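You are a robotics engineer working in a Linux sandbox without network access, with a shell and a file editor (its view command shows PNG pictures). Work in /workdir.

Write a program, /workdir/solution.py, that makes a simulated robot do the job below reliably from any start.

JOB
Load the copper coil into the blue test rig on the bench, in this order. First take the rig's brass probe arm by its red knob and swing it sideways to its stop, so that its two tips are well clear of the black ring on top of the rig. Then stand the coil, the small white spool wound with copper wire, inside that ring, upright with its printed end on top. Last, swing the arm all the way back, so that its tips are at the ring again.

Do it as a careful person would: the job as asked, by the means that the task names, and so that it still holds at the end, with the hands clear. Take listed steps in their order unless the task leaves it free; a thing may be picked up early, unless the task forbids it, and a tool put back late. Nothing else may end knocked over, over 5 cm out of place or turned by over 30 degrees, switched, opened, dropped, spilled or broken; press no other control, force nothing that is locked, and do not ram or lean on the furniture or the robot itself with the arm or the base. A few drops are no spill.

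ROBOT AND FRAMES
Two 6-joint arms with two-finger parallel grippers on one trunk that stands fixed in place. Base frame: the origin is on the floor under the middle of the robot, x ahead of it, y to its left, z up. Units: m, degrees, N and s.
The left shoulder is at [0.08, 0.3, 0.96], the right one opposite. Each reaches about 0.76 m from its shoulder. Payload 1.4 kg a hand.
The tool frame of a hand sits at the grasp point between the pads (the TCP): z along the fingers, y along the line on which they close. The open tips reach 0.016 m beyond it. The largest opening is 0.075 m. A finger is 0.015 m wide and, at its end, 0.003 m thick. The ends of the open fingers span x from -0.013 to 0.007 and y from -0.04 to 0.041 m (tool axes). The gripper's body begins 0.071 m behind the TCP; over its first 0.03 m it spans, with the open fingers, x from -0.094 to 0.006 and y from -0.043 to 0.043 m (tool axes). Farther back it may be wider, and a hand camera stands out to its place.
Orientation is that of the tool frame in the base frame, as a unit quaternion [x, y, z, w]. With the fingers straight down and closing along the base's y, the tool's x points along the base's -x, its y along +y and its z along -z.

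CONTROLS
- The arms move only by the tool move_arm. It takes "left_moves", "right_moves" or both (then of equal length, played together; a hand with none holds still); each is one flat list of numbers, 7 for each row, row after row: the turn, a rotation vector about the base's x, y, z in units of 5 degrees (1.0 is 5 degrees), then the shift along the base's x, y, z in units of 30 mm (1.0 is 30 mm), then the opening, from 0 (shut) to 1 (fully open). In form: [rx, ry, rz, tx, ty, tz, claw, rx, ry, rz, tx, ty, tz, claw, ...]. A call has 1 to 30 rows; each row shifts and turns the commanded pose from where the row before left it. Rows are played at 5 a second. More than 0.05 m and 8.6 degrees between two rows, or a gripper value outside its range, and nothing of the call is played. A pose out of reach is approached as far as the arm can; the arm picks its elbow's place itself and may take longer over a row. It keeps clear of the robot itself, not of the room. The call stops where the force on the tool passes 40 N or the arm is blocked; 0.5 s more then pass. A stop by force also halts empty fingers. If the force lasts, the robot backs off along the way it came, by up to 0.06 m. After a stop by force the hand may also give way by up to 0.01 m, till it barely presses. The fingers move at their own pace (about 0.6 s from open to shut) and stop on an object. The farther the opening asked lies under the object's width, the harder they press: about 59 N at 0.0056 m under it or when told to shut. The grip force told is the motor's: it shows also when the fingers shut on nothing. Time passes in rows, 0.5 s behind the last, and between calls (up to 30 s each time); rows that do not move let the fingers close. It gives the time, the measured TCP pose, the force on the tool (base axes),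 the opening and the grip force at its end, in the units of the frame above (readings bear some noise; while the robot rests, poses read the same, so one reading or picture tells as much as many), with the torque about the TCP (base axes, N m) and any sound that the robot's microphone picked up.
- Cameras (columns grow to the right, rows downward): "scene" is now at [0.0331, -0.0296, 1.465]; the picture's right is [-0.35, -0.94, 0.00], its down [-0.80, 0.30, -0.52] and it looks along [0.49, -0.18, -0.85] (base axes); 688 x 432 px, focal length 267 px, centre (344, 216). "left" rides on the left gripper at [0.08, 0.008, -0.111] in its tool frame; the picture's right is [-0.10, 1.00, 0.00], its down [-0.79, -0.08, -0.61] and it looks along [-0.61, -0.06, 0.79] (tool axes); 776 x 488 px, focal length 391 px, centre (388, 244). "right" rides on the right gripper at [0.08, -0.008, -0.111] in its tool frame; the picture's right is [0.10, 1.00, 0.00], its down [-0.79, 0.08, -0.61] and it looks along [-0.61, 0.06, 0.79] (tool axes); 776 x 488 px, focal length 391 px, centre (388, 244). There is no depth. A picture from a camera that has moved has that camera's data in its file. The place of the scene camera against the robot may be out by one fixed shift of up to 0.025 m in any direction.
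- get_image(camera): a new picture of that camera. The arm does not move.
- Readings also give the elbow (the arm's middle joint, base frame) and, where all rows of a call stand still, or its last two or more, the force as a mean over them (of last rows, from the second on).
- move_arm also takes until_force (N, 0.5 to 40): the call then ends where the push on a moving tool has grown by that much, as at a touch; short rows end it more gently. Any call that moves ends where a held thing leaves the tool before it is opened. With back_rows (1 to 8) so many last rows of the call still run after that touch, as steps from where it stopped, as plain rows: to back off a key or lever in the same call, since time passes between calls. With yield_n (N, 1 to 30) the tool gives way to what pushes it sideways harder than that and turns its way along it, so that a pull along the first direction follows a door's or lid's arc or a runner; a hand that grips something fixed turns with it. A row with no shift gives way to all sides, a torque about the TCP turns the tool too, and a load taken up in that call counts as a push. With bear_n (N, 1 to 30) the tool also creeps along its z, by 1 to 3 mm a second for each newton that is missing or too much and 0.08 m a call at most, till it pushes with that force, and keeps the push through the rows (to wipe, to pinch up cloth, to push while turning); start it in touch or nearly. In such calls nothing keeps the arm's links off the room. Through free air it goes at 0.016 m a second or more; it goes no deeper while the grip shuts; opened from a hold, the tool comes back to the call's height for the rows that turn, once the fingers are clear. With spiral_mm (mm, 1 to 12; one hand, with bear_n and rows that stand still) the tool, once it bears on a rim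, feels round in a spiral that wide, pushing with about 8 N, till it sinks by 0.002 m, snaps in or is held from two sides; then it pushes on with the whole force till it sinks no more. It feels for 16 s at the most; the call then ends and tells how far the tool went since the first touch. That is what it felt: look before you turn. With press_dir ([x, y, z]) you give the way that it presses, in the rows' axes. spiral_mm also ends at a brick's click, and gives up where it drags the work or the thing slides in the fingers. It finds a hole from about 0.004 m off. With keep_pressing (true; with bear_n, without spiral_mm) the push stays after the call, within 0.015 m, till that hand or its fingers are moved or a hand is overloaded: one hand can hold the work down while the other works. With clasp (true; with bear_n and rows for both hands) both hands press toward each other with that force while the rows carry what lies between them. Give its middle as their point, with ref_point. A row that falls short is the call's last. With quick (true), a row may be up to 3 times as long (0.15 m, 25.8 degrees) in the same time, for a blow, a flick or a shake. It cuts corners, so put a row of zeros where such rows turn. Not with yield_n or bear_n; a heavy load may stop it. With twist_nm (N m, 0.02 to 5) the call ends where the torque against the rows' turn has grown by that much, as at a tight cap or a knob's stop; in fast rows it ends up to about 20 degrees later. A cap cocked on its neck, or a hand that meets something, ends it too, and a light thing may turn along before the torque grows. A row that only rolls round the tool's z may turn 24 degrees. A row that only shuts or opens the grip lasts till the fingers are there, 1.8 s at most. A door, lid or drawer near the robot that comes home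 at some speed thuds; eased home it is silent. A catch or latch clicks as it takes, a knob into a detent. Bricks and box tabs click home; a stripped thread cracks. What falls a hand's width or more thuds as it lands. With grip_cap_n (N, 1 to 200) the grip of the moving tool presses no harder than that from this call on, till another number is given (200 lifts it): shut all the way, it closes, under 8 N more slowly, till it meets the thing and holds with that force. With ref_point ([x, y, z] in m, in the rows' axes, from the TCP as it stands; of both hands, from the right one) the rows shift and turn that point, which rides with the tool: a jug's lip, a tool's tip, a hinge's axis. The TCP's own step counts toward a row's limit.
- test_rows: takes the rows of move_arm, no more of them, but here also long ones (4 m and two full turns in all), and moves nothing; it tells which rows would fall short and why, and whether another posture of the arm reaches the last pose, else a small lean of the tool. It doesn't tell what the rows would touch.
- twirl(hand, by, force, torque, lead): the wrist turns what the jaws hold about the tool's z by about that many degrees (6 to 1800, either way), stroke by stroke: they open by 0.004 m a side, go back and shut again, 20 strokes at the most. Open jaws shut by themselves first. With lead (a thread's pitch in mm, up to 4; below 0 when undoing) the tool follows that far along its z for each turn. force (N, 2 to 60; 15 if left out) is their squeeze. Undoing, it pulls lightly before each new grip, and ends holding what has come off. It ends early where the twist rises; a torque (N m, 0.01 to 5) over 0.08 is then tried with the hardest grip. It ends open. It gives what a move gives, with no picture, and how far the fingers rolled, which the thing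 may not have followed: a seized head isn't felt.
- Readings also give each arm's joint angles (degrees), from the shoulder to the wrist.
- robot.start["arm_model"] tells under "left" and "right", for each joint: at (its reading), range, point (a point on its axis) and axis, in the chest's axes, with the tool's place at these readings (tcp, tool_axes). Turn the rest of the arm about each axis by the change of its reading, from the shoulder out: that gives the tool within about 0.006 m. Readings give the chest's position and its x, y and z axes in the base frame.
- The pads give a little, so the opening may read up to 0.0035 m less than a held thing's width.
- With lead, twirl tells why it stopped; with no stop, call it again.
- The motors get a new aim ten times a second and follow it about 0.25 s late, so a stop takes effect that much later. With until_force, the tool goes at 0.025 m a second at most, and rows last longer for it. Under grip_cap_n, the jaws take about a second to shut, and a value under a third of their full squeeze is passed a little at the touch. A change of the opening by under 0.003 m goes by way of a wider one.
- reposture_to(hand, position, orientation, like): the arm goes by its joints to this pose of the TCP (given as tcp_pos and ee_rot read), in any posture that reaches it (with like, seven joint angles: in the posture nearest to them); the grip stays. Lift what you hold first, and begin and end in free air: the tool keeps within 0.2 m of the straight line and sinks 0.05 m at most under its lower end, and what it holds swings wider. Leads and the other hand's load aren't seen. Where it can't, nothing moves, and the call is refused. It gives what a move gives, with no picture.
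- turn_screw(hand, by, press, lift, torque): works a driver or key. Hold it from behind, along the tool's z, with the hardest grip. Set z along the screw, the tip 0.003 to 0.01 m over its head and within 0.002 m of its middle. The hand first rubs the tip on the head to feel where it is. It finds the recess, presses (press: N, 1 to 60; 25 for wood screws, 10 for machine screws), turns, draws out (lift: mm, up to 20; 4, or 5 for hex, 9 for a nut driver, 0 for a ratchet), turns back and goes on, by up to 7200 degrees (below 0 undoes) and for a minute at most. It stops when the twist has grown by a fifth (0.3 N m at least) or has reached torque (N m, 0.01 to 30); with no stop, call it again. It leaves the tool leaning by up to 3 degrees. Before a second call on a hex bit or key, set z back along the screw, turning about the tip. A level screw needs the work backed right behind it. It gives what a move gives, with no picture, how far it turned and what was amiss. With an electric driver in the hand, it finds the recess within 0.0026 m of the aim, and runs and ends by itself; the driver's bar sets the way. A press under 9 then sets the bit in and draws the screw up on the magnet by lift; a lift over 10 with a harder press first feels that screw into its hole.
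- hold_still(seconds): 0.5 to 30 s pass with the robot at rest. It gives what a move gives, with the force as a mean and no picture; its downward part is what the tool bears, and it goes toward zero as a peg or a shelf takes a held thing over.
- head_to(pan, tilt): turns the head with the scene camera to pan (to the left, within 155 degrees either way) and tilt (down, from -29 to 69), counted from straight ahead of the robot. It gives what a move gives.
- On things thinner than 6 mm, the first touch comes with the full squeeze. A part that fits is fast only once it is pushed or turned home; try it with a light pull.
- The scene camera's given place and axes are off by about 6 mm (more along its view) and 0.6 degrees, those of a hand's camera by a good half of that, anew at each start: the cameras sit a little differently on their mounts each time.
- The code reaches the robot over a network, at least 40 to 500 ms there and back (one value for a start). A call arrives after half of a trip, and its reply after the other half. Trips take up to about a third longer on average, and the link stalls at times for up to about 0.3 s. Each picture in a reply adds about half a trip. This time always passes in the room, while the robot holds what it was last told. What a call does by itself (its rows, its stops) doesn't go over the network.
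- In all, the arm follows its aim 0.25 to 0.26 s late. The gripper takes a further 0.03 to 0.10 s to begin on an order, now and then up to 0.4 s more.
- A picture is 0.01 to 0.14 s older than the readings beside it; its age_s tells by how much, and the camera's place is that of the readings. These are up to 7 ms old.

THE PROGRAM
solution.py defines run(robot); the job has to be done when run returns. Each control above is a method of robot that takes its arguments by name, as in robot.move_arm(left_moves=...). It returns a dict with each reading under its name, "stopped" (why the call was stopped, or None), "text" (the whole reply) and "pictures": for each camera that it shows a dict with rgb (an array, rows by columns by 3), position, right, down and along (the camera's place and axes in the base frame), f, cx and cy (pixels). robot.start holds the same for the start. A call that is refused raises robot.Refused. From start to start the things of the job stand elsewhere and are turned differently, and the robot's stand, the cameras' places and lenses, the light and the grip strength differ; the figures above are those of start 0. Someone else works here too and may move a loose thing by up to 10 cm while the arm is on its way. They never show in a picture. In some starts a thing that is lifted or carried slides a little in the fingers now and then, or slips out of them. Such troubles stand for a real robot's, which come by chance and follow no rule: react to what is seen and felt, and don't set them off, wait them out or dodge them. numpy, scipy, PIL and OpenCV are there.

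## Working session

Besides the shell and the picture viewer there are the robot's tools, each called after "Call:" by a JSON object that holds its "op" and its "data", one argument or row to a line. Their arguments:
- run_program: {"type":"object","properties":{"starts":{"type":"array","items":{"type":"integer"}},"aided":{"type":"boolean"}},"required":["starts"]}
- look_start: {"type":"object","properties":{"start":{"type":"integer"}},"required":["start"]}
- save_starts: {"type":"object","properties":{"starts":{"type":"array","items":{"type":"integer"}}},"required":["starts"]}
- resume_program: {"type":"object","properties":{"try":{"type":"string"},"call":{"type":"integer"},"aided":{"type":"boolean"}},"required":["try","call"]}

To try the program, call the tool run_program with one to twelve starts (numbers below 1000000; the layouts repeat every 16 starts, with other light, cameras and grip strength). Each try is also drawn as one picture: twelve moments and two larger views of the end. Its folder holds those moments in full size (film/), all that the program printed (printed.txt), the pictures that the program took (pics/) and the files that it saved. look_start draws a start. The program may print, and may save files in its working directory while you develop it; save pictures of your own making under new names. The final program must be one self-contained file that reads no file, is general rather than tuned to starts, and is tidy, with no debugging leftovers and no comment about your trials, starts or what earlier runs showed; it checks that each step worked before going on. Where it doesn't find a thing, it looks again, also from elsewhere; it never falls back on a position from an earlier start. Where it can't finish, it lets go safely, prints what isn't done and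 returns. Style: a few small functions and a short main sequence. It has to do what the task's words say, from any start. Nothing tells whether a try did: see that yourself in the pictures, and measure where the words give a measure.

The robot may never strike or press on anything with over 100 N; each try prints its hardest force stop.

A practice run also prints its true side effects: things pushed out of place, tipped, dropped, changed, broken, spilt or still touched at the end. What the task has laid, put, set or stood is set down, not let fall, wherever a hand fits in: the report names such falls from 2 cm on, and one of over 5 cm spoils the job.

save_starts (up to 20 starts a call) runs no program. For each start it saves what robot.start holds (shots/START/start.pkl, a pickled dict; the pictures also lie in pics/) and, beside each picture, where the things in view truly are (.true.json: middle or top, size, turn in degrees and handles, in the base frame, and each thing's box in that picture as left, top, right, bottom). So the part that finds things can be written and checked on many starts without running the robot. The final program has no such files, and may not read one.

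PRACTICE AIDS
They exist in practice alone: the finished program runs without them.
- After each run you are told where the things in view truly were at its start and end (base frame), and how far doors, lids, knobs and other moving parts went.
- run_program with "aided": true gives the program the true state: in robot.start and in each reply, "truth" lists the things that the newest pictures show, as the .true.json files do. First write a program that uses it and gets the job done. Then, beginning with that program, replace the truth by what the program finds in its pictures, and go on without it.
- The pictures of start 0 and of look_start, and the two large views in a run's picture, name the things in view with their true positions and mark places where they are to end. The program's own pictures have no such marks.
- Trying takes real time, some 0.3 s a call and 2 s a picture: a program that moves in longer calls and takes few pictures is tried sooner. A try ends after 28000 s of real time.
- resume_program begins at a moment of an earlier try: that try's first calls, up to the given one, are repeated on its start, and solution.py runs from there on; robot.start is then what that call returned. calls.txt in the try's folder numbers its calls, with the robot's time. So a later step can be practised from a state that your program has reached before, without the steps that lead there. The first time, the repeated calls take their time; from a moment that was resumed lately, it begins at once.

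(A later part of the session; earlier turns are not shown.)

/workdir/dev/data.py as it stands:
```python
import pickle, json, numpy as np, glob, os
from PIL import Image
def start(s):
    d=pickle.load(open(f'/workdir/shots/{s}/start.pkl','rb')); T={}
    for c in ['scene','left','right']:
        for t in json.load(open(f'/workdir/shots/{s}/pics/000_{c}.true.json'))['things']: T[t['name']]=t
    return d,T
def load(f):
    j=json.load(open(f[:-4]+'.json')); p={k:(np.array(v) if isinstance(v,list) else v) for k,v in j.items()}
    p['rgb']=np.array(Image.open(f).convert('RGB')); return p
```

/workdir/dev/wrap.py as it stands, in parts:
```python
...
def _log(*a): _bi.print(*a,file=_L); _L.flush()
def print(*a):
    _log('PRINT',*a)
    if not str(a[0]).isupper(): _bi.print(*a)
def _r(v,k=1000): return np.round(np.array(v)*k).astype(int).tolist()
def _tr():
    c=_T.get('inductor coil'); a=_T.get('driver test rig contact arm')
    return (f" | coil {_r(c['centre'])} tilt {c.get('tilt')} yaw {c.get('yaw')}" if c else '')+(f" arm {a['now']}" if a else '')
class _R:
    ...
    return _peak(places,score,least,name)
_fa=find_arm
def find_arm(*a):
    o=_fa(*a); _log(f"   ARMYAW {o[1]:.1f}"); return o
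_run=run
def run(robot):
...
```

```bash
cd /workdir; cat > dev/core.py <<'E'
"""Load the copper coil into the test rig: swing the probe arm clear, stand the coil in the ring, swing it back.

The scene camera finds things roughly. The hand cameras then fit each thing's outline and guide the last
centimetres, since the arms' readings are off by some millimetres and degrees. Units: m, degrees, N.
"""
import cv2
import numpy as np
from scipy.spatial import ConvexHull, KDTree
from scipy.spatial.transform import Rotation

UP = np.array([0.0, 0.0, 1.0])
STILL = np.zeros(3)
CELL = 0.002

# The bench, the rig and the coil. Places on the rig count from the middle of the ring's floor.
BENCH_Z, RIG_Z, BAR_Z, KNOB_Z = 0.86, 0.935, 0.968, 0.978
RIG_CORNERS = np.array([[-0.12, -0.13], [0.12, 0.1]])
RIG_CONTROLS = np.array([[-0.136, -0.07, -0.042], [-0.142, -0.11, -0.05]])
RING_INNER, RING_OUTER, RING_HEIGHT = 0.046, 0.058, 0.012
KNOB_HALF, KNOB_TO_PIVOT, ARM_TRAVEL = np.array([0.01, 0.01, 0.012]), 0.1, 60.0
COIL_RADIUS, COIL_HALF, FLANGE, WINDING = 0.028, 0.014, 0.003, 0.0215

# One side of the open hand, in tool axes: the end of a finger, and the points that stand out farthest.
FINGER_END = np.array([[6, 37.5, 14], [6, 39.5, 13.5], [-5, 37.5, 15], [-27, 37.5, -9], [6, 44, -13]]) / 1000
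HAND_EDGE = np.array([[6, 40, 14], [-5, 40, 15], [-27, 43, -9], [-45, 46, -28], [6, 46, -9], [6, 54, -30],
                      [6, 62, -50], [92, 15, -100], [92, 15, -125]]) / 1000
MAX_OPENING = 0.075


class Trouble(Exception):
    """A step did not work out."""


# ---------------------------------------------------------------- geometry

def ahead(yaw):
    return np.array([np.cos(np.radians(yaw)), np.sin(np.radians(yaw)), 0.0])


def bearing(vector):
    return np.degrees(np.arctan2(vector[1], vector[0]))


def turned(yaw):
    return Rotation.from_euler("z", yaw, degrees=True)


def attitude(yaw, lean):
    """A hand that closes level, faces toward yaw and leans its fingers forward from straight down."""
    return Rotation.from_euler("ZY", [yaw, 180 - lean], degrees=True)


def within(places, centre, radius):
    return np.linalg.norm((places - centre)[..., :2], axis=-1) < radius


def drum(radius, low, high):
    return np.array([radius * ahead(yaw) + z * UP for z in (low, high) for yaw in np.arange(0, 360, 7.5)])


def bevelled_block(half, bevel):
    signs = np.array([[x, y, z] for x in (-1, 1) for y in (-1, 1) for z in (-1, 1)])
    return np.vstack([signs * (half - bevel * (1 - axis)) for axis in np.eye(3)])


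# ---------------------------------------------------------------- pictures

def take_picture(robot, camera, shift):
    """A picture whose camera's place is corrected by shift, with its log brightness per colour as tone."""
    pic = robot.get_image(camera=camera)["pictures"][camera]
    rgb = cv2.GaussianBlur(pic["rgb"].astype(np.float32) / 255, (0, 0), 0.7)
    return dict(pic, position=pic["position"] + shift, smooth=rgb, tone=np.log(rgb + 0.08))


def project(pic, points):
    seen = (points - pic["position"]) @ np.array([pic["right"], pic["down"], pic["along"]]).T
    pixels = pic["f"] * seen[..., :2] / np.maximum(seen[..., 2:], 1e-3) + [pic["cx"] - 0.5, pic["cy"] - 0.5]
    return pixels.astype(np.float32)


def sample(image, pixels):
    return cv2.remap(image, pixels, None, cv2.INTER_LINEAR, borderMode=cv2.BORDER_REPLICATE)


def ramp(x, low, high):
    return np.clip((x - low) / (high - low), 0, 1)


# ---------------------------------------------------------------- the hand cameras

def outline(pic, solid, count=60):
    """Evenly spaced points on the outline of a convex solid, and their outward normals in the picture."""
    pixels = project(pic, solid)
    start = ConvexHull(pixels).vertices
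    end = np.roll(start, -1)
    edges = pixels[end] - pixels[start]
    lengths = np.linalg.norm(edges, axis=1)
    at = np.interp(np.linspace(0, lengths.sum(), count, endpoint=False),
                   np.r_[0, lengths.cumsum()], np.arange(len(start) + 1))
    i, part = at.astype(int), (at % 1)[:, None]
    normals = (edges / lengths[:, None])[i, ::-1] * np.float32([1, -1])
    return solid[start[i]] * (1 - part) + solid[end[i]] * part, normals


def tilts(poses):
    return Rotation.from_rotvec(poses[..., 3:] @ np.eye(3)[:2])


def match(pic, parts, poses, gap):
    """For each pose (x, y, z and two tilts), how clearly each part's image drops across that part's outline."""
    first, turns, score = tilts(poses[0]), tilts(poses).as_matrix().transpose(0, 2, 1), 0
    for solid, image in parts:
        points, normals = outline(pic, first.apply(solid) + poses[0, :3])
        pixels = project(pic, first.inv().apply(points - poses[0, :3]) @ turns + poses[:, None, :3])
        image = cv2.GaussianBlur(image, (0, 0), gap / 2)
        drop = sample(image, pixels - gap * normals) - sample(image, pixels + gap * normals)
        score += np.tanh(np.maximum(drop, 0)).mean(axis=1) / len(parts)
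    return score


def fit(pic, parts, guess, spread, tilt, least, name):
    """The place and tilt of a thing near guess, by a random search that narrows round its best poses."""
    rng = np.random.default_rng(0)
    middle, scale = np.r_[guess, 0, 0], np.r_[[spread] * 3, [np.radians(tilt)] * 2]
    poses = np.vstack([middle, rng.normal(middle, scale, (8000, 5))])
    for gap in np.geomspace(9, 1.5, 14).tolist():
        score = match(pic, parts, poses, gap) - 0.005 * (((poses - middle) / scale) ** 2).sum(axis=1)
        best = poses[np.argsort(-score)[:40]]
        ray = best[0, :3] - pic["position"]
        noise = rng.normal(0, 0.6 * gap / pic["f"], (800, 6))
        steps = np.c_[noise[:, :3] * np.linalg.norm(ray) + 4 * noise[:, 5:] * ray, 0.7 * tilt * noise[:, 3:5]]
        poses = np.vstack([best, np.tile(best, (20, 1)) + steps])
    if score.max() < least:
        raise Trouble(f"the hand camera does not see the {name}")
    pose = best[:10].mean(axis=0)
    return pose[:3], tilts(pose)


def see_knob(pic, guess, yaw, spread):
    red, green, _ = cv2.split(pic["tone"])
    parts = [(turned(yaw).apply(bevelled_block(KNOB_HALF, 0.003)), 2 * (red - green))]
    return fit(pic, parts, guess, spread, 0.5, 0.45, "knob")[0]


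def see_coil(pic, guess, spread):
    red, _, blue = cv2.split(pic["tone"])
    parts = [(drum(COIL_RADIUS, COIL_HALF - FLANGE, COIL_HALF), 2 * blue),
             (drum(COIL_RADIUS, -COIL_HALF, FLANGE - COIL_HALF), 2 * blue),
             (drum(WINDING, FLANGE - COIL_HALF, FLANGE), 2.5 * (red - blue))]
    return fit(pic, parts, guess, spread, 4, 0.35, "coil")


def see_held_coil(pic, guess):
    """Between the fingers the coil's top is edge-on and in shade, so only its lower half is fitted."""
    blue = pic["tone"][..., 2]
    parts = [(drum(COIL_RADIUS, -COIL_HALF, FLANGE - COIL_HALF), 2 * blue),
             (drum(WINDING, FLANGE - COIL_HALF, FLANGE), -1.5 * blue)]
    return fit(pic, parts, guess, 0.005, 5, 0.3, "held coil")


def see_ring(pic, guess, spread):
    blue = 4 * pic["tone"][..., 2]
    parts = [(drum(RING_OUTER, 0, RING_HEIGHT), -blue),
             (drum(RING_INNER, RING_HEIGHT, RING_HEIGHT), blue), (drum(RING_INNER, 0, 0), blue)]
    return fit(pic, parts, guess, spread, 3, 0.3, "ring")


def see_leads(pic, coil, tilt):
    """The yaw of the coil's two wire leads, which lie square to the side of its top that bears the print."""
    sides = np.array([ahead(yaw) for yaw in range(0, 360, 3)])
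    top = sides[:, None] * np.arange(0.011, 0.0235, 0.0005)[:, None] + COIL_HALF * UP
    tone = sample(pic["tone"][..., 1], project(pic, coil + top @ tilt.as_matrix().T))
    ink = np.abs(tone - cv2.medianBlur(tone, 5)).mean(axis=1) @ sides / len(sides)
    print("INK", np.linalg.norm(ink), bearing(ink) + 84)
    return bearing(ink) + 84


# ---------------------------------------------------------------- the scene camera

def colours(pic):
    """Maps from 0 to 1 of the rig's blue, the knob's red and the arm's brass, with the palest parts taken as grey."""
    palest = pic["smooth"].min(axis=2)
    grey = np.median(pic["smooth"][palest > np.percentile(palest, 80)], axis=0)
    rgb = pic["smooth"] * (grey.mean() / grey)
    r, g, b = cv2.split(rgb / (rgb.max(axis=2, keepdims=True) + 0.1))
    return dict(blue=ramp(b - r, 0.08, 0.22), red=ramp(r - g - 1.7 * np.maximum(g - b, 0), 0.1, 0.45),
                brass=ramp(g - b, 0.1, 0.3) * ramp(r - g, -0.06, 0))


def plan_view(pic, image, z):
    """A grid of places on the level z, and the image as seen there from straight above."""
    x, y = np.meshgrid(np.arange(0.15, 0.85, CELL), np.arange(-0.6, 0.6, CELL), indexing="ij")
    places = np.dstack([x, y, np.full_like(x, z)])
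    return places, sample(image, project(pic, places))


def band(view, inner, outer):
    """The mean of a plan view between two radii round each place."""
    steps = np.arange(-40, 41) * CELL
    radius = np.hypot(steps, steps[:, None])
    kernel = ((radius >= inner) & (radius <= outer)).astype(np.float32)
    return cv2.filter2D(view, -1, kernel / kernel.sum())


def peak(places, score, least, name):
    if score.max() < least:
        raise Trouble(f"the scene camera does not see the {name}")
    return places.reshape(-1, 3)[score.argmax()]


class Scene:
    """What the head camera sees. shift is what a hand camera has shown its places to be off by."""

    def __init__(self, robot):
        self.robot, self.shift, self.rig_yaw = robot, np.zeros(3), 0.0
        self.pic = self.ring = None

    def survey(self, find):
        """Take a picture and return what find makes of it; the head turns elsewhere until the things are seen."""
        for pan, tilt in ((0, 52), (15, 45), (-15, 60)):
            self.robot.head_to(pan=pan, tilt=tilt)
            pic = take_picture(self.robot, "scene", self.shift)
            self.pic = dict(pic, **colours(pic))
            try:
                self.ring = self.find_ring()
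                return find()
            except Trouble as trouble:
                failure = trouble
        raise failure

    def on_rig(self, places, margin=0.0):
        local = ((places - self.ring) @ turned(self.rig_yaw).as_matrix())[..., :2]
        return ((local > RIG_CORNERS[0] - margin) & (local < RIG_CORNERS[1] + margin)).all(axis=-1)

    def find_ring(self):
        """The middle of the ring's floor: a dark band with blue inside and outside."""
        places, tone = plan_view(self.pic, self.pic["tone"][..., 2], RIG_Z + 0.005)
        _, blue = plan_view(self.pic, self.pic["blue"], RIG_Z + 0.005)
        contrast = np.minimum(band(tone, 0.03, 0.038), band(tone, 0.066, 0.072)) - band(tone, 0.047, 0.056)
        return peak(places, contrast * band(blue, 0.066, 0.072), 0.25, "ring") - 0.005 * UP

    def find_arm(self):
        """The red knob, and the yaw of the brass bar from the knob toward the tips."""
        places, red = plan_view(self.pic, self.pic["red"], KNOB_Z)
        _, brass = plan_view(self.pic, self.pic["brass"], KNOB_Z)
        score = band(red, 0, 0.012) * (band(brass, 0.02, 0.04) > 0.02) * within(places, self.ring, 0.25)
        knob = peak(places, score, 0.4, "knob")
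        places, brass = plan_view(self.pic, self.pic["brass"], BAR_Z)
        bar = places[(brass > 0.5) & within(places, knob, 0.24) & within(places, self.ring, 0.2)]
        if len(bar) < 100:
            raise Trouble("the scene camera does not see the probe arm")
        line = cv2.fitLine(bar[:, :2].astype(np.float32), cv2.DIST_WELSCH, 0.01, 1e-4, 1e-4).ravel()[:2]
        return knob, bearing(line * np.sign(line @ (bar.mean(axis=0) - knob)[:2]))

    def find_coil(self):
        """The middle of the coil, on the bench or on the rig: a white disc with nothing white round it."""
        levels = []
        for floor in (BENCH_Z, RIG_Z):
            places, pale = plan_view(self.pic, self.pic["tone"].min(axis=2), floor + 2 * COIL_HALF)
            white = ramp(pale - np.median(pale[within(places, self.ring, 0.25)]), 0.35, 0.65)
            score = band(white, 0.008, 0.026) - 2 * band(white, 0.036, 0.046)
            possible = (self.on_rig(places) == (floor == RIG_Z)) & within(places, self.ring, 0.45)
            levels.append((places, score * possible))
        places, scores = map(np.array, zip(*levels))
        return peak(places, scores, 0.55, "coil") - COIL_HALF * UP

    def clutter(self, coil):
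        """Points that the rig fills, or other things may fill, on the surface that the coil stands on."""
        floor = coil[2] - COIL_HALF
        places, tone = plan_view(self.pic, self.pic["tone"], floor)
        rig, heights = self.on_rig(places), np.arange(0.01, 0.075, 0.01)[:, None, None]
        surface = rig if floor > BENCH_Z + 0.01 else within(places, self.ring, 0.28) & ~rig
        bare = np.abs(tone - np.median(tone[surface], axis=0)).max(axis=2) < 0.4
        hidden = places[~bare & (bare.mean(axis=1, keepdims=True) > 0.3) & within(places, coil, 0.2)]
        rays = hidden + heights * (self.pic["position"] - hidden) / (self.pic["position"][2] - floor)
        known = within(rays[:3], coil, 0.042).any(axis=0) | self.on_rig(rays, 0.02).any(axis=0)
        body = places[rig & within(places, coil, 0.2)] * [1, 1, 0] + (BENCH_Z + heights) * UP
        controls = self.ring + turned(self.rig_yaw).apply(RIG_CONTROLS)
        return np.vstack([*rays[:, ~known], *body, controls])


# ---------------------------------------------------------------- the hands

class Hand:
    def __init__(self, robot, side):
        self.robot, self.side, self.reading = robot, side, robot.start
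        self.opening, self.camera_shift = 1.0, np.zeros(3)
        self.shoulder = np.add(robot.start["chest position"], robot.start["arm_model"][side]["point"][0])

    @property
    def position(self):
        return np.array(self.reading[self.side + "_tcp_pos"])

    @property
    def rotation(self):
        return Rotation.from_quat(self.reading[self.side + "_ee_rot"])

    def holds(self, width):
        return self.opening == 0 and -0.005 < self.reading[self.side + "_grip_width"] - width < 0.002

    def reach_to(self, place):
        return np.linalg.norm((place - self.shoulder)[:2])

    def play(self, turn, shift, count, **options):
        """Turn (a rotation vector) and shift the hand in so many even rows."""
        row = [*(turn / (5 * count)), *(shift / (0.03 * count)), self.opening]
        self.reading = self.robot.move_arm(**{self.side + "_moves": [float(x) for x in row] * count}, **options)
        if self.reading["stopped"]:
            raise Trouble(f"the {self.side} hand was stopped: {self.reading['stopped']}")

    def move(self, place, rotation=None, step=0.03, tolerance=0.012):
        """Go straight to a pose and make up for what the soft joints leave over; back off if something is in the way."""
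        rotation = rotation or self.rotation
        for correction in range(4):
            shift, turn = place - self.position, (rotation * self.rotation.inv()).as_rotvec(degrees=True)
            count = int(np.clip(np.ceil(max(np.linalg.norm(shift), np.linalg.norm(turn) / 200) / step), 1, 30))
            self.play(turn, shift, count)
            miss = np.linalg.norm(place - self.position)
            if miss < tolerance:
                return
            if correction and miss > tolerance + 0.008:
                self.play(-turn, -shift, count)
                raise Trouble(f"the {self.side} hand does not get to its place")

    def grip(self, opening, force=30):
        self.opening = opening / MAX_OPENING
        self.play(STILL, STILL, 2, grip_cap_n=force)

    def look(self):
        return take_picture(self.robot, self.side, self.rotation.apply(self.camera_shift))

    def park(self):
        """Rise clear of the bench, then wait beside it with open fingers, out of the scene camera's view."""
        fingers = self.rotation.apply(UP)
        rise = max(1.03 - self.position[2], 0)
        if fingers[2] < -0.97:
            self.move(self.position + rise * UP, attitude(0, 15))
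        elif rise:
            self.move(self.position + rise * (UP - 0.2 * ahead(bearing(fingers))), tolerance=0.02)
        self.opening = 1.0
        self.move(np.array([0.33, 1.2 * self.shoulder[1], 1.12]), attitude(0, 50), tolerance=0.02)

    def calibrate(self):
        """Find where the camera sits on this hand, from its picture of the open fingers against the wall."""
        self.park()
        pic = self.look()
        parts = [(self.rotation.apply(FINGER_END * [1, side, 1]), -1.5 * pic["tone"][..., 1]) for side in (-1, 1)]
        seen, _ = fit(pic, parts, self.position, 0.004, 0.2, 0.2, "fingers")
        self.camera_shift += self.rotation.inv().apply(self.position - seen)


# ---------------------------------------------------------------- the probe arm

def take_knob(hand, knob, yaw):
    rotation = attitude(yaw, 45)
    hand.move(knob - 0.04 * ahead(yaw) + 0.065 * UP, rotation)
    knob = see_knob(hand.look(), knob, yaw, 0.018)
    hand.move(knob - 0.01 * ahead(yaw) + 0.038 * UP, rotation, tolerance=0.006)
    for _ in range(3):
        knob = see_knob(hand.look(), knob, yaw, 0.006)
        if np.linalg.norm(knob - hand.position) < 0.005:
            break
        hand.move(knob, rotation, step=0.012, tolerance=0.003)
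    hand.grip(0, force=15)
    if not hand.holds(2 * KNOB_HALF[1]):
        raise Trouble("the fingers missed the knob")


def swing_arm(hand, scene, goal, way):
    """Swing the probe arm by its knob, to the left (way 1) or right (-1), against its stop at the yaw goal."""
    knob, yaw = scene.survey(scene.find_arm)
    try:
        take_knob(hand, knob, yaw)
        scene.shift += (hand.position - knob) * [1, 1, 0]
        pivot = KNOB_TO_PIVOT * ahead(yaw)
        hand.play((goal - yaw) * UP, STILL, int(abs(goal - yaw) / 3) + 1, ref_point=pivot.tolist())
        before, onward = hand.position, ahead(goal - 90 * way)
        hand.play(STILL, 0.012 * onward, 4)
        at_stop = (hand.position - before) @ onward < 0.008
    finally:
        hand.grip(MAX_OPENING)
        hand.park()
    _, yaw = scene.survey(scene.find_arm)
    if not at_stop or abs(goal - yaw) > 4:
        raise Trouble("the probe arm is not at its stop")


# ---------------------------------------------------------------- the coil

def grasp_place(coil, yaw):
    return coil + 0.006 * UP - 0.003 * ahead(yaw)


def grasp_yaw(hand, coil, leads, clutter, lean, failed):
    """A yaw within reach that keeps the fingers off the leads and the hand away from other things."""
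    others, edge = KDTree(clutter), np.vstack([HAND_EDGE, HAND_EDGE * [1, -1, 1]])
    straight, freedom = bearing(coil - hand.shoulder), np.clip(300 * (0.72 - hand.reach_to(coil)), 10, 75)

    def cost(yaw):
        gaps, _ = others.query(grasp_place(coil, yaw) + attitude(yaw, lean).apply(edge))
        crowding = (ramp(gaps, 0.025, 0.004) ** 3).sum()
        on_leads = ramp(abs((yaw - leads) % 180 - 90), 45, 25) ** 3 + ramp(abs((yaw - leads) % 180 - 90), 28, 20) * 3
        return crowding + on_leads + sum(ramp(abs(yaw - bad), 25, 0) for bad in failed) + 1e-4 * (yaw - straight / 3) ** 2

    yaws = np.arange(max(straight - freedom, -60), min(straight + freedom, 60), 2)
    print("COST", [(int(y), round(float(cost(y)), 1)) for y in yaws[::4]])
    return min(yaws, key=cost)


def pick_coil(hand, scene, coil, lean, failed):
    """Grip the coil deep from above, looking again on the way down in case it has been shifted."""
    clutter = scene.clutter(coil) - coil
    view = coil - 0.03 * ahead(0) + 0.11 * UP
    hand.move(view + 0.04 * UP, attitude(0, 30))
    hand.move(view, attitude(0, 25))
    pic = hand.look()
    coil, tilt = see_coil(pic, coil, 0.015)
    yaw = grasp_yaw(hand, coil, see_leads(pic, coil, tilt), clutter + coil, lean, failed)
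    rotation = attitude(yaw, lean)
    for height, leeway in ((0.06, 0.015), (0.038, 0.006)):
        hand.move(grasp_place(coil, yaw) + height * UP, rotation, step=0.02, tolerance=0.006)
        before, (coil, _) = coil, see_coil(hand.look(), coil, 0.008)
        if np.linalg.norm(coil - before) > leeway:
            raise Trouble("the coil has moved")
    failed.append(yaw)
    hand.move(grasp_place(coil, yaw) + 0.024 * UP, rotation, step=0.012, tolerance=0.003)
    hand.move(grasp_place(coil, yaw), rotation, step=0.012, tolerance=0.0025)
    hand.grip(0, force=35)
    if not hand.holds(2 * COIL_RADIUS):
        raise Trouble("the fingers missed the coil")
    failed.clear()


def place_coil(hand, scene, lean):
    """Carry the held coil in over the rig's front, line it up with the ring and set it down."""
    ring = scene.ring
    yaw = np.clip(bearing(ring - hand.shoulder), scene.rig_yaw - 30, scene.rig_yaw + 15)
    rotation, level = attitude(yaw, lean), (RIG_Z + 0.06) * UP
    hand.move(hand.position * [1, 1, 0] + level - 0.015 * ahead(scene.rig_yaw), step=0.02)
    hand.move(ring * [1, 1, 0] + level - 0.16 * ahead(min(yaw, scene.rig_yaw)), rotation, step=0.025)
    hand.move(ring * [1, 1, 0] + level - 0.06 * ahead(yaw), rotation, step=0.02)
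    for height, spread in ((0.028, 0.012), (0.018, 0.006), (0.001, 0.006)):
        if not hand.holds(2 * COIL_RADIUS):
            raise Trouble("the coil has left the fingers")
        pic = hand.look()
        coil, _ = see_held_coil(pic, hand.position - grasp_place(STILL, yaw))
        ring, tilt = see_ring(pic, ring, spread)
        goal = ring + tilt.apply((COIL_HALF + height) * UP)
        hand.move(hand.position + goal - coil, rotation, step=0.01, tolerance=0.003)
    hand.play(STILL, -0.005 * UP, 2)


def load_coil(hands, scene, failed):
    coil = scene.survey(scene.find_coil)
    hand = min(hands, key=lambda h: max(h.reach_to(scene.ring), h.reach_to(coil) + 0.05) - 0.01 * (h.side == "left"))
    lean = max(45, 50 + 200 * (hand.reach_to(scene.ring) - 0.618))
    try:
        pick_coil(hand, scene, coil, lean, failed)
        place_coil(hand, scene, lean)
    finally:
        hand.grip(0.068)
        hand.park()
    if np.linalg.norm(scene.survey(scene.find_coil) - scene.ring - COIL_HALF * UP) > 0.016:
        raise Trouble("the coil is not in the ring")


# ---------------------------------------------------------------- the job

def attempt(step, *arguments, tries=5):
    for left in reversed(range(tries)):
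        try:
            return step(*arguments)
        except Trouble as trouble:
            if not left:
                raise
            print(f"Trying again: {trouble}.")


def run(robot):
    hands = _, right = Hand(robot, "left"), Hand(robot, "right")
    scene = Scene(robot)
    for hand in hands:
        attempt(hand.calibrate)
    _, shut = scene.survey(scene.find_arm)
    scene.rig_yaw = shut - ARM_TRAVEL
    attempt(swing_arm, right, scene, scene.rig_yaw, -1)
    attempt(load_coil, hands, scene, [])
    attempt(swing_arm, right, scene, shut, 1)
E
python3 - <<'E'
w=open('/workdir/dev/wrap.py').read()
a=w.index('_fa=find_arm'); b=w.index('_run=run')
w=w[:a]+'''_fa=Scene.find_arm
def _fa2(s):
    o=_fa(s); _log(f"   ARMYAW {o[1]:.1f}"); return o
Scene.find_arm=_fa2
'''+w[b:]
w=w.replace('''f" | coil {_r(c['centre'])} tilt {c.get('tilt')} yaw {c.get('yaw')}"''','''f" | {_r(c['centre'])} t{c.get('tilt')} y{c.get('yaw')}"''').replace('''f" arm {a['now']}"''','''f" a{a['now']:.0f}"''')
open('/workdir/dev/wrap.py','w').write(w)
E
cat > dev/t6.py <<'E'
import sys; sys.path.insert(0,'/workdir/dev')
from data import *; import core; from core import *
import time,glob
def pk(places,score,least,name):
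    p=places.reshape(-1,3)[score.argmax()]; sec=np.where(within(places,p,.06),-9,score).max(); print(f'{name} {score.max():.2f}/{sec:.2f}',end=' '); return p
core.peak=pk
class R:
    def __init__(s,p): s.p=p
    def head_to(s,**k): pass
    def get_image(s,camera): return {'pictures':{camera:s.p}}
if __name__=='__main__':
  for s in range(16):
    d,T=start(s); sc=Scene(R(d['pictures']['scene']))
    (k,y),c=sc.survey(lambda:(sc.find_arm(),sc.find_coil())); t=time.time(); n=len(sc.clutter(c))
    e=lambda a,b:((a-b)*1000).round()
    print(s,e(sc.ring,T['driver test rig cradle']['top']),e(k,T['driver test rig contact arm']['handles'][0]),round(y,1),e(c,T['inductor coil']['centre']),n,round(time.time()-t,2))
  for d in ('008_start0','008_start1','008_start4'):
    sc=Scene(R(load(sorted(glob.glob(f'runs/{d}/pics/*scene.png'))[-1]))); (k,y),c=sc.survey(lambda:(sc.find_arm(),sc.find_coil())); print(y,c-sc.ring)
E
python3 dev/t6.py
```

```text
ring 0.67/0.15 knob 0.98/0.00 coil 0.94/0.22 0 [14.  4.  0.] [20.  5.  0.] 59.8 [16.  4.  0.] 43668 0.08
ring 0.66/0.22 knob 0.97/0.00 coil 0.90/0.15 1 [-24.   8.   0.] [-22.  13.   0.] 59.0 [-20.   4.   0.] 57430 0.07
ring 0.78/0.22 knob 0.98/0.00 coil 0.91/0.07 2 [2. 2. 0.] [6. 1. 0.] 59.2 [ 0. -1.  0.] 59971 0.07
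ring 0.72/0.19 knob 0.98/0.00 coil 0.96/0.13 3 [-28. -14.   0.] [-24. -11.   0.] 59.3 [-24. -14.   0.] 51207 0.08
ring 0.63/0.16 knob 0.98/0.00 coil 0.95/0.25 4 [-16. -18.   0.] [-10. -17.   0.] 60.1 [-14. -18.   0.] 64948 0.06
ring 0.70/0.17 knob 0.99/0.00 coil 0.97/0.19 5 [-2. 12.  0.] [4. 7. 0.] 59.5 [-6. 11.  0.] 52894 0.07
ring 0.73/0.20 knob 0.98/0.00 coil 0.97/0.21 6 [ -2. -16.   0.] [  4. -15.   0.] 59.8 [  2. -16.   0.] 55624 0.09
ring 0.80/0.18 knob 0.99/0.00 coil 0.96/0.31 7 [-14. -12.   0.] [-10. -11.   0.] 59.4 [-11. -12.   0.] 43024 0.09
ring 0.69/0.17 knob 0.98/0.00 coil 0.97/0.08 8 [0. 2. 0.] [6. 3. 0.] 59.9 [ 4. -1.  0.] 41715 0.07
ring 0.61/0.18 knob 0.95/0.00 coil 0.98/0.37 9 [-18.  24.   0.] [-14.  29.   0.] 60.1 [-10.  24.   0.] 51830 0.09
ring 0.72/0.19 knob 0.98/0.00 coil 0.97/0.16 10 [-6. -8.  0.] [-4. -7.  0.] 58.9 [-2. -8.  0.] 48050 0.08
ring 0.67/0.20 knob 0.97/0.00 coil 0.99/0.09 11 [-24. -20.   0.] [-20. -15.   0.] 59.6 [-17. -15.   0.] 58648 0.08
ring 0.66/0.16 knob 0.98/0.00 coil 0.91/0.19 12 [14.  2.  0.] [16.  1.  0.] 59.3 [17. -1.  0.] 32426 0.08
ring 0.74/0.17 knob 0.99/0.00 coil 0.91/0.07 13 [14. 12.  0.] [14.  7.  0.] 58.8 [ 6. 11.  0.] 56247 0.07
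ring 0.76/0.20 knob 0.98/0.00 coil 0.98/0.14 14 [-6. 18.  0.] [ 0. 21.  0.] 59.2 [-1. 18.  0.] 103875 0.08
ring 0.72/0.17 knob 0.98/0.00 coil 0.98/0.18 15 [ -6. -14.   0.] [ -4. -15.   0.] 59.4 [ -9. -12.   0.] 39972 0.07
ring 0.58/0.14 knob 0.98/0.00 coil 1.00/0.20 59.930169796282556 [-0.006  0.004  0.014]
ring 0.59/0.17 knob 0.97/0.00 coil 0.98/0.15 59.05003983784295 [-0.004 -0.002  0.014]
ring 0.59/0.17 knob 0.99/0.00 coil 0.99/0.31 60.105248876382326 [-0.006  0.     0.014]
```

```bash
cd /workdir; cat > dev/t12.py <<'E'
import sys; sys.path.insert(0,'/workdir/dev')
from t6 import *
core.print=lambda *a:None
core.peak=lambda places,score,least,name:places.reshape(-1,3)[score.argmax()]
class H:
    def __init__(s,y): s.shoulder=np.array([.06,y,.92]); s.side='left' if y>0 else 'right'
    reach_to=Hand.reach_to
def box(p,lo,hi): 
    d=np.maximum(np.array(lo)-p,p-np.array(hi)); return np.where(d.max(-1)>0,np.linalg.norm(np.maximum(d,0),axis=-1),d.max(-1))
def dist(p):
    "p rel. ring, true z"
    r=np.hypot(p[:,0]+.16,p[:,1]+.26)-.081; h=p[:,2]-.931
    w=np.where((r>0)&(h>0),np.hypot(r,h),np.maximum(r,h))
    return dict(woofer=w.min(),rig=box(p,[-.12,-.13,.86],[.12,.1,.935]).min(),cap=box(p,[-.234,.225,.86],[-.206,.295,.888]).min(),
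      ctl=min(box(p,[-.137,-.08,.884],[-.12,-.06,.902]).min(),box(p,[-.143,-.116,.879],[-.12,-.104,.9]).min()))
rng=np.random.default_rng(1); starts=[]
for s in range(16):
    d,T=start(s); starts.append(np.array(T['inductor coil']['centre'])-np.array(T['driver test rig cradle']['top'])*[1,1,0])
res=[]
for d in ('008_start0','008_start1','008_start4'):
    sc=Scene(R(load(sorted(glob.glob(f'runs/{d}/pics/*scene.png'))[-1]))); sc.survey(sc.find_arm)
    n=0
    while n<120:
        rel=starts[rng.integers(16)]+rng.uniform(.04,.1)*ahead(rng.uniform(0,360)); leads=rng.uniform(0,180)
        body=np.vstack([drum(.028,0,0),[.035*ahead(leads),-.035*ahead(leads)]])+rel
        if min(dist(body).values())<.006 or rel[0]<-.25: continue
        n+=1; coil=sc.ring*[1,1,0]+rel
        hand=min((H(.3),H(-.3)),key=lambda h: max(h.reach_to(sc.ring), h.reach_to(coil) + 0.05) - 0.01 * (h.side == "left"))
        lean = max(45, 50 + 200 * (hand.reach_to(sc.ring) - 0.618))
        yaw=grasp_yaw(hand,coil,leads,sc.clutter(coil),lean,[])
        edge=np.vstack([HAND_EDGE, HAND_EDGE * [1, -1, 1]])
        D=lambda yaw:dist(grasp_place(rel,yaw)+attitude(yaw,lean).apply(edge))
        g=D(yaw); k=min(g,key=g.get); off=abs((yaw-leads)%180-90)
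        best=max((min(D(y).values()),y) for y in range(-60,61,3) if abs((y-leads)%180-90)>=28)
        res.append(g[k])
        if g[k]<.004 or off<26: print(d[-1],hand.side,(rel[:2]*1000).round(),f'yaw {yaw:.0f} off {off:.0f} {k} {g[k]*1000:.0f} best {best[0]*1000:.0f} at {best[1]}')
print(np.percentile(res,[1,5,10,25,50]))
E
python3 dev/t12.py
```

```text
0 left [-176.  -93.] yaw -58 off 60 ctl 3 best 12 at -27
0 left [-156.  -72.] yaw 16 off 26 ctl 5 best 5 at 24
0 left [-172. -142.] yaw -56 off 38 ctl -1 best 6 at -45
4 right [-174.  -81.] yaw 57 off 74 ctl 2 best 13 at 12
4 left [-219.  190.] yaw 18 off 54 cap -7 best 15 at 60
[0.00397986 0.00888796 0.0135545  0.02453359 0.0407424 ]
```

```bash
cd /workdir; python3 - <<'E'
s=open('dev/core.py').read()
s=s.replace("RIG_CONTROLS = np.array([[-0.136, -0.07, -0.042], [-0.142, -0.11, -0.05]])","RIG_CONTROLS = np.array([[-140, -60, -40], [-140, -80, -40], [-146, -103, -50], [-146, -117, -50]]) / 1000")
a=s.index('def place_coil'); b=s.index('def load_coil')
s=s[:a]+'''def lower_into_ring(hand, ring, yaw, rotation):
    """Line the held coil up with the ring, both seen in the same picture, and set it down."""
    for height, spread in ((0.028, 0.012), (0.018, 0.006), (0.001, 0.006)):
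        if not hand.holds(2 * COIL_RADIUS):
            raise Trouble("the coil has left the fingers")
        pic = hand.look()
        coil, _ = see_held_coil(pic, hand.position - grasp_place(STILL, yaw))
        ring, tilt = see_ring(pic, ring, spread)
        goal = ring + tilt.apply((COIL_HALF + height) * UP)
        hand.move(hand.position + goal - coil, rotation, step=0.01, tolerance=0.003)
    hand.play(STILL, -0.005 * UP, 2)


def place_coil(hand, scene, lean):
    """Carry the held coil in over the rig's front and into the ring; if that fails, take it back the same way."""
    yaw = np.clip(bearing(scene.ring - hand.shoulder), scene.rig_yaw - 30, scene.rig_yaw + 15)
    rotation, over_ring = attitude(yaw, lean), scene.ring + 0.06 * UP
    route = [(np.r_[hand.position[:2], over_ring[2]] - 0.015 * ahead(scene.rig_yaw), hand.rotation),
             (over_ring - 0.16 * ahead(min(yaw, scene.rig_yaw)), rotation),
             (over_ring - 0.06 * ahead(yaw), rotation)]
    way_back = [(hand.position, hand.rotation)]
    try:
        for pose in route:
            hand.move(*pose, step=0.02)
            way_back.insert(0, pose)
        way_back.insert(0, (over_ring, rotation))
        lower_into_ring(hand, scene.ring, yaw, rotation)
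    except Trouble:
        for pose in way_back if hand.holds(2 * COIL_RADIUS) else []:
            hand.move(*pose, step=0.02, tolerance=0.005)
        raise


'''+s[b:]
a=s.index('def run(robot)')
s=s[:a]+'''def run(robot):
    hands = _, right = Hand(robot, "left"), Hand(robot, "right")
    scene = Scene(robot)
    to_do = ["swing the probe arm clear", "stand the coil in the ring", "swing the probe arm back"]
    try:
        for hand in hands:
            attempt(hand.calibrate)
        _, shut = scene.survey(scene.find_arm)
        scene.rig_yaw = shut - ARM_TRAVEL
        attempt(swing_arm, right, scene, scene.rig_yaw, -1)
        to_do.pop(0)
        attempt(load_coil, hands, scene, [])
        to_do.pop(0)
        attempt(swing_arm, right, scene, shut, 1)
    except (Trouble, robot.Refused) as trouble:
        print(f"Gave up: {trouble}. Not done: {', '.join(to_do)}.")
'''
open('dev/core.py','w').write(s)
E
cat dev/core.py dev/wrap.py > solution.py
```

```text
(no output)
```

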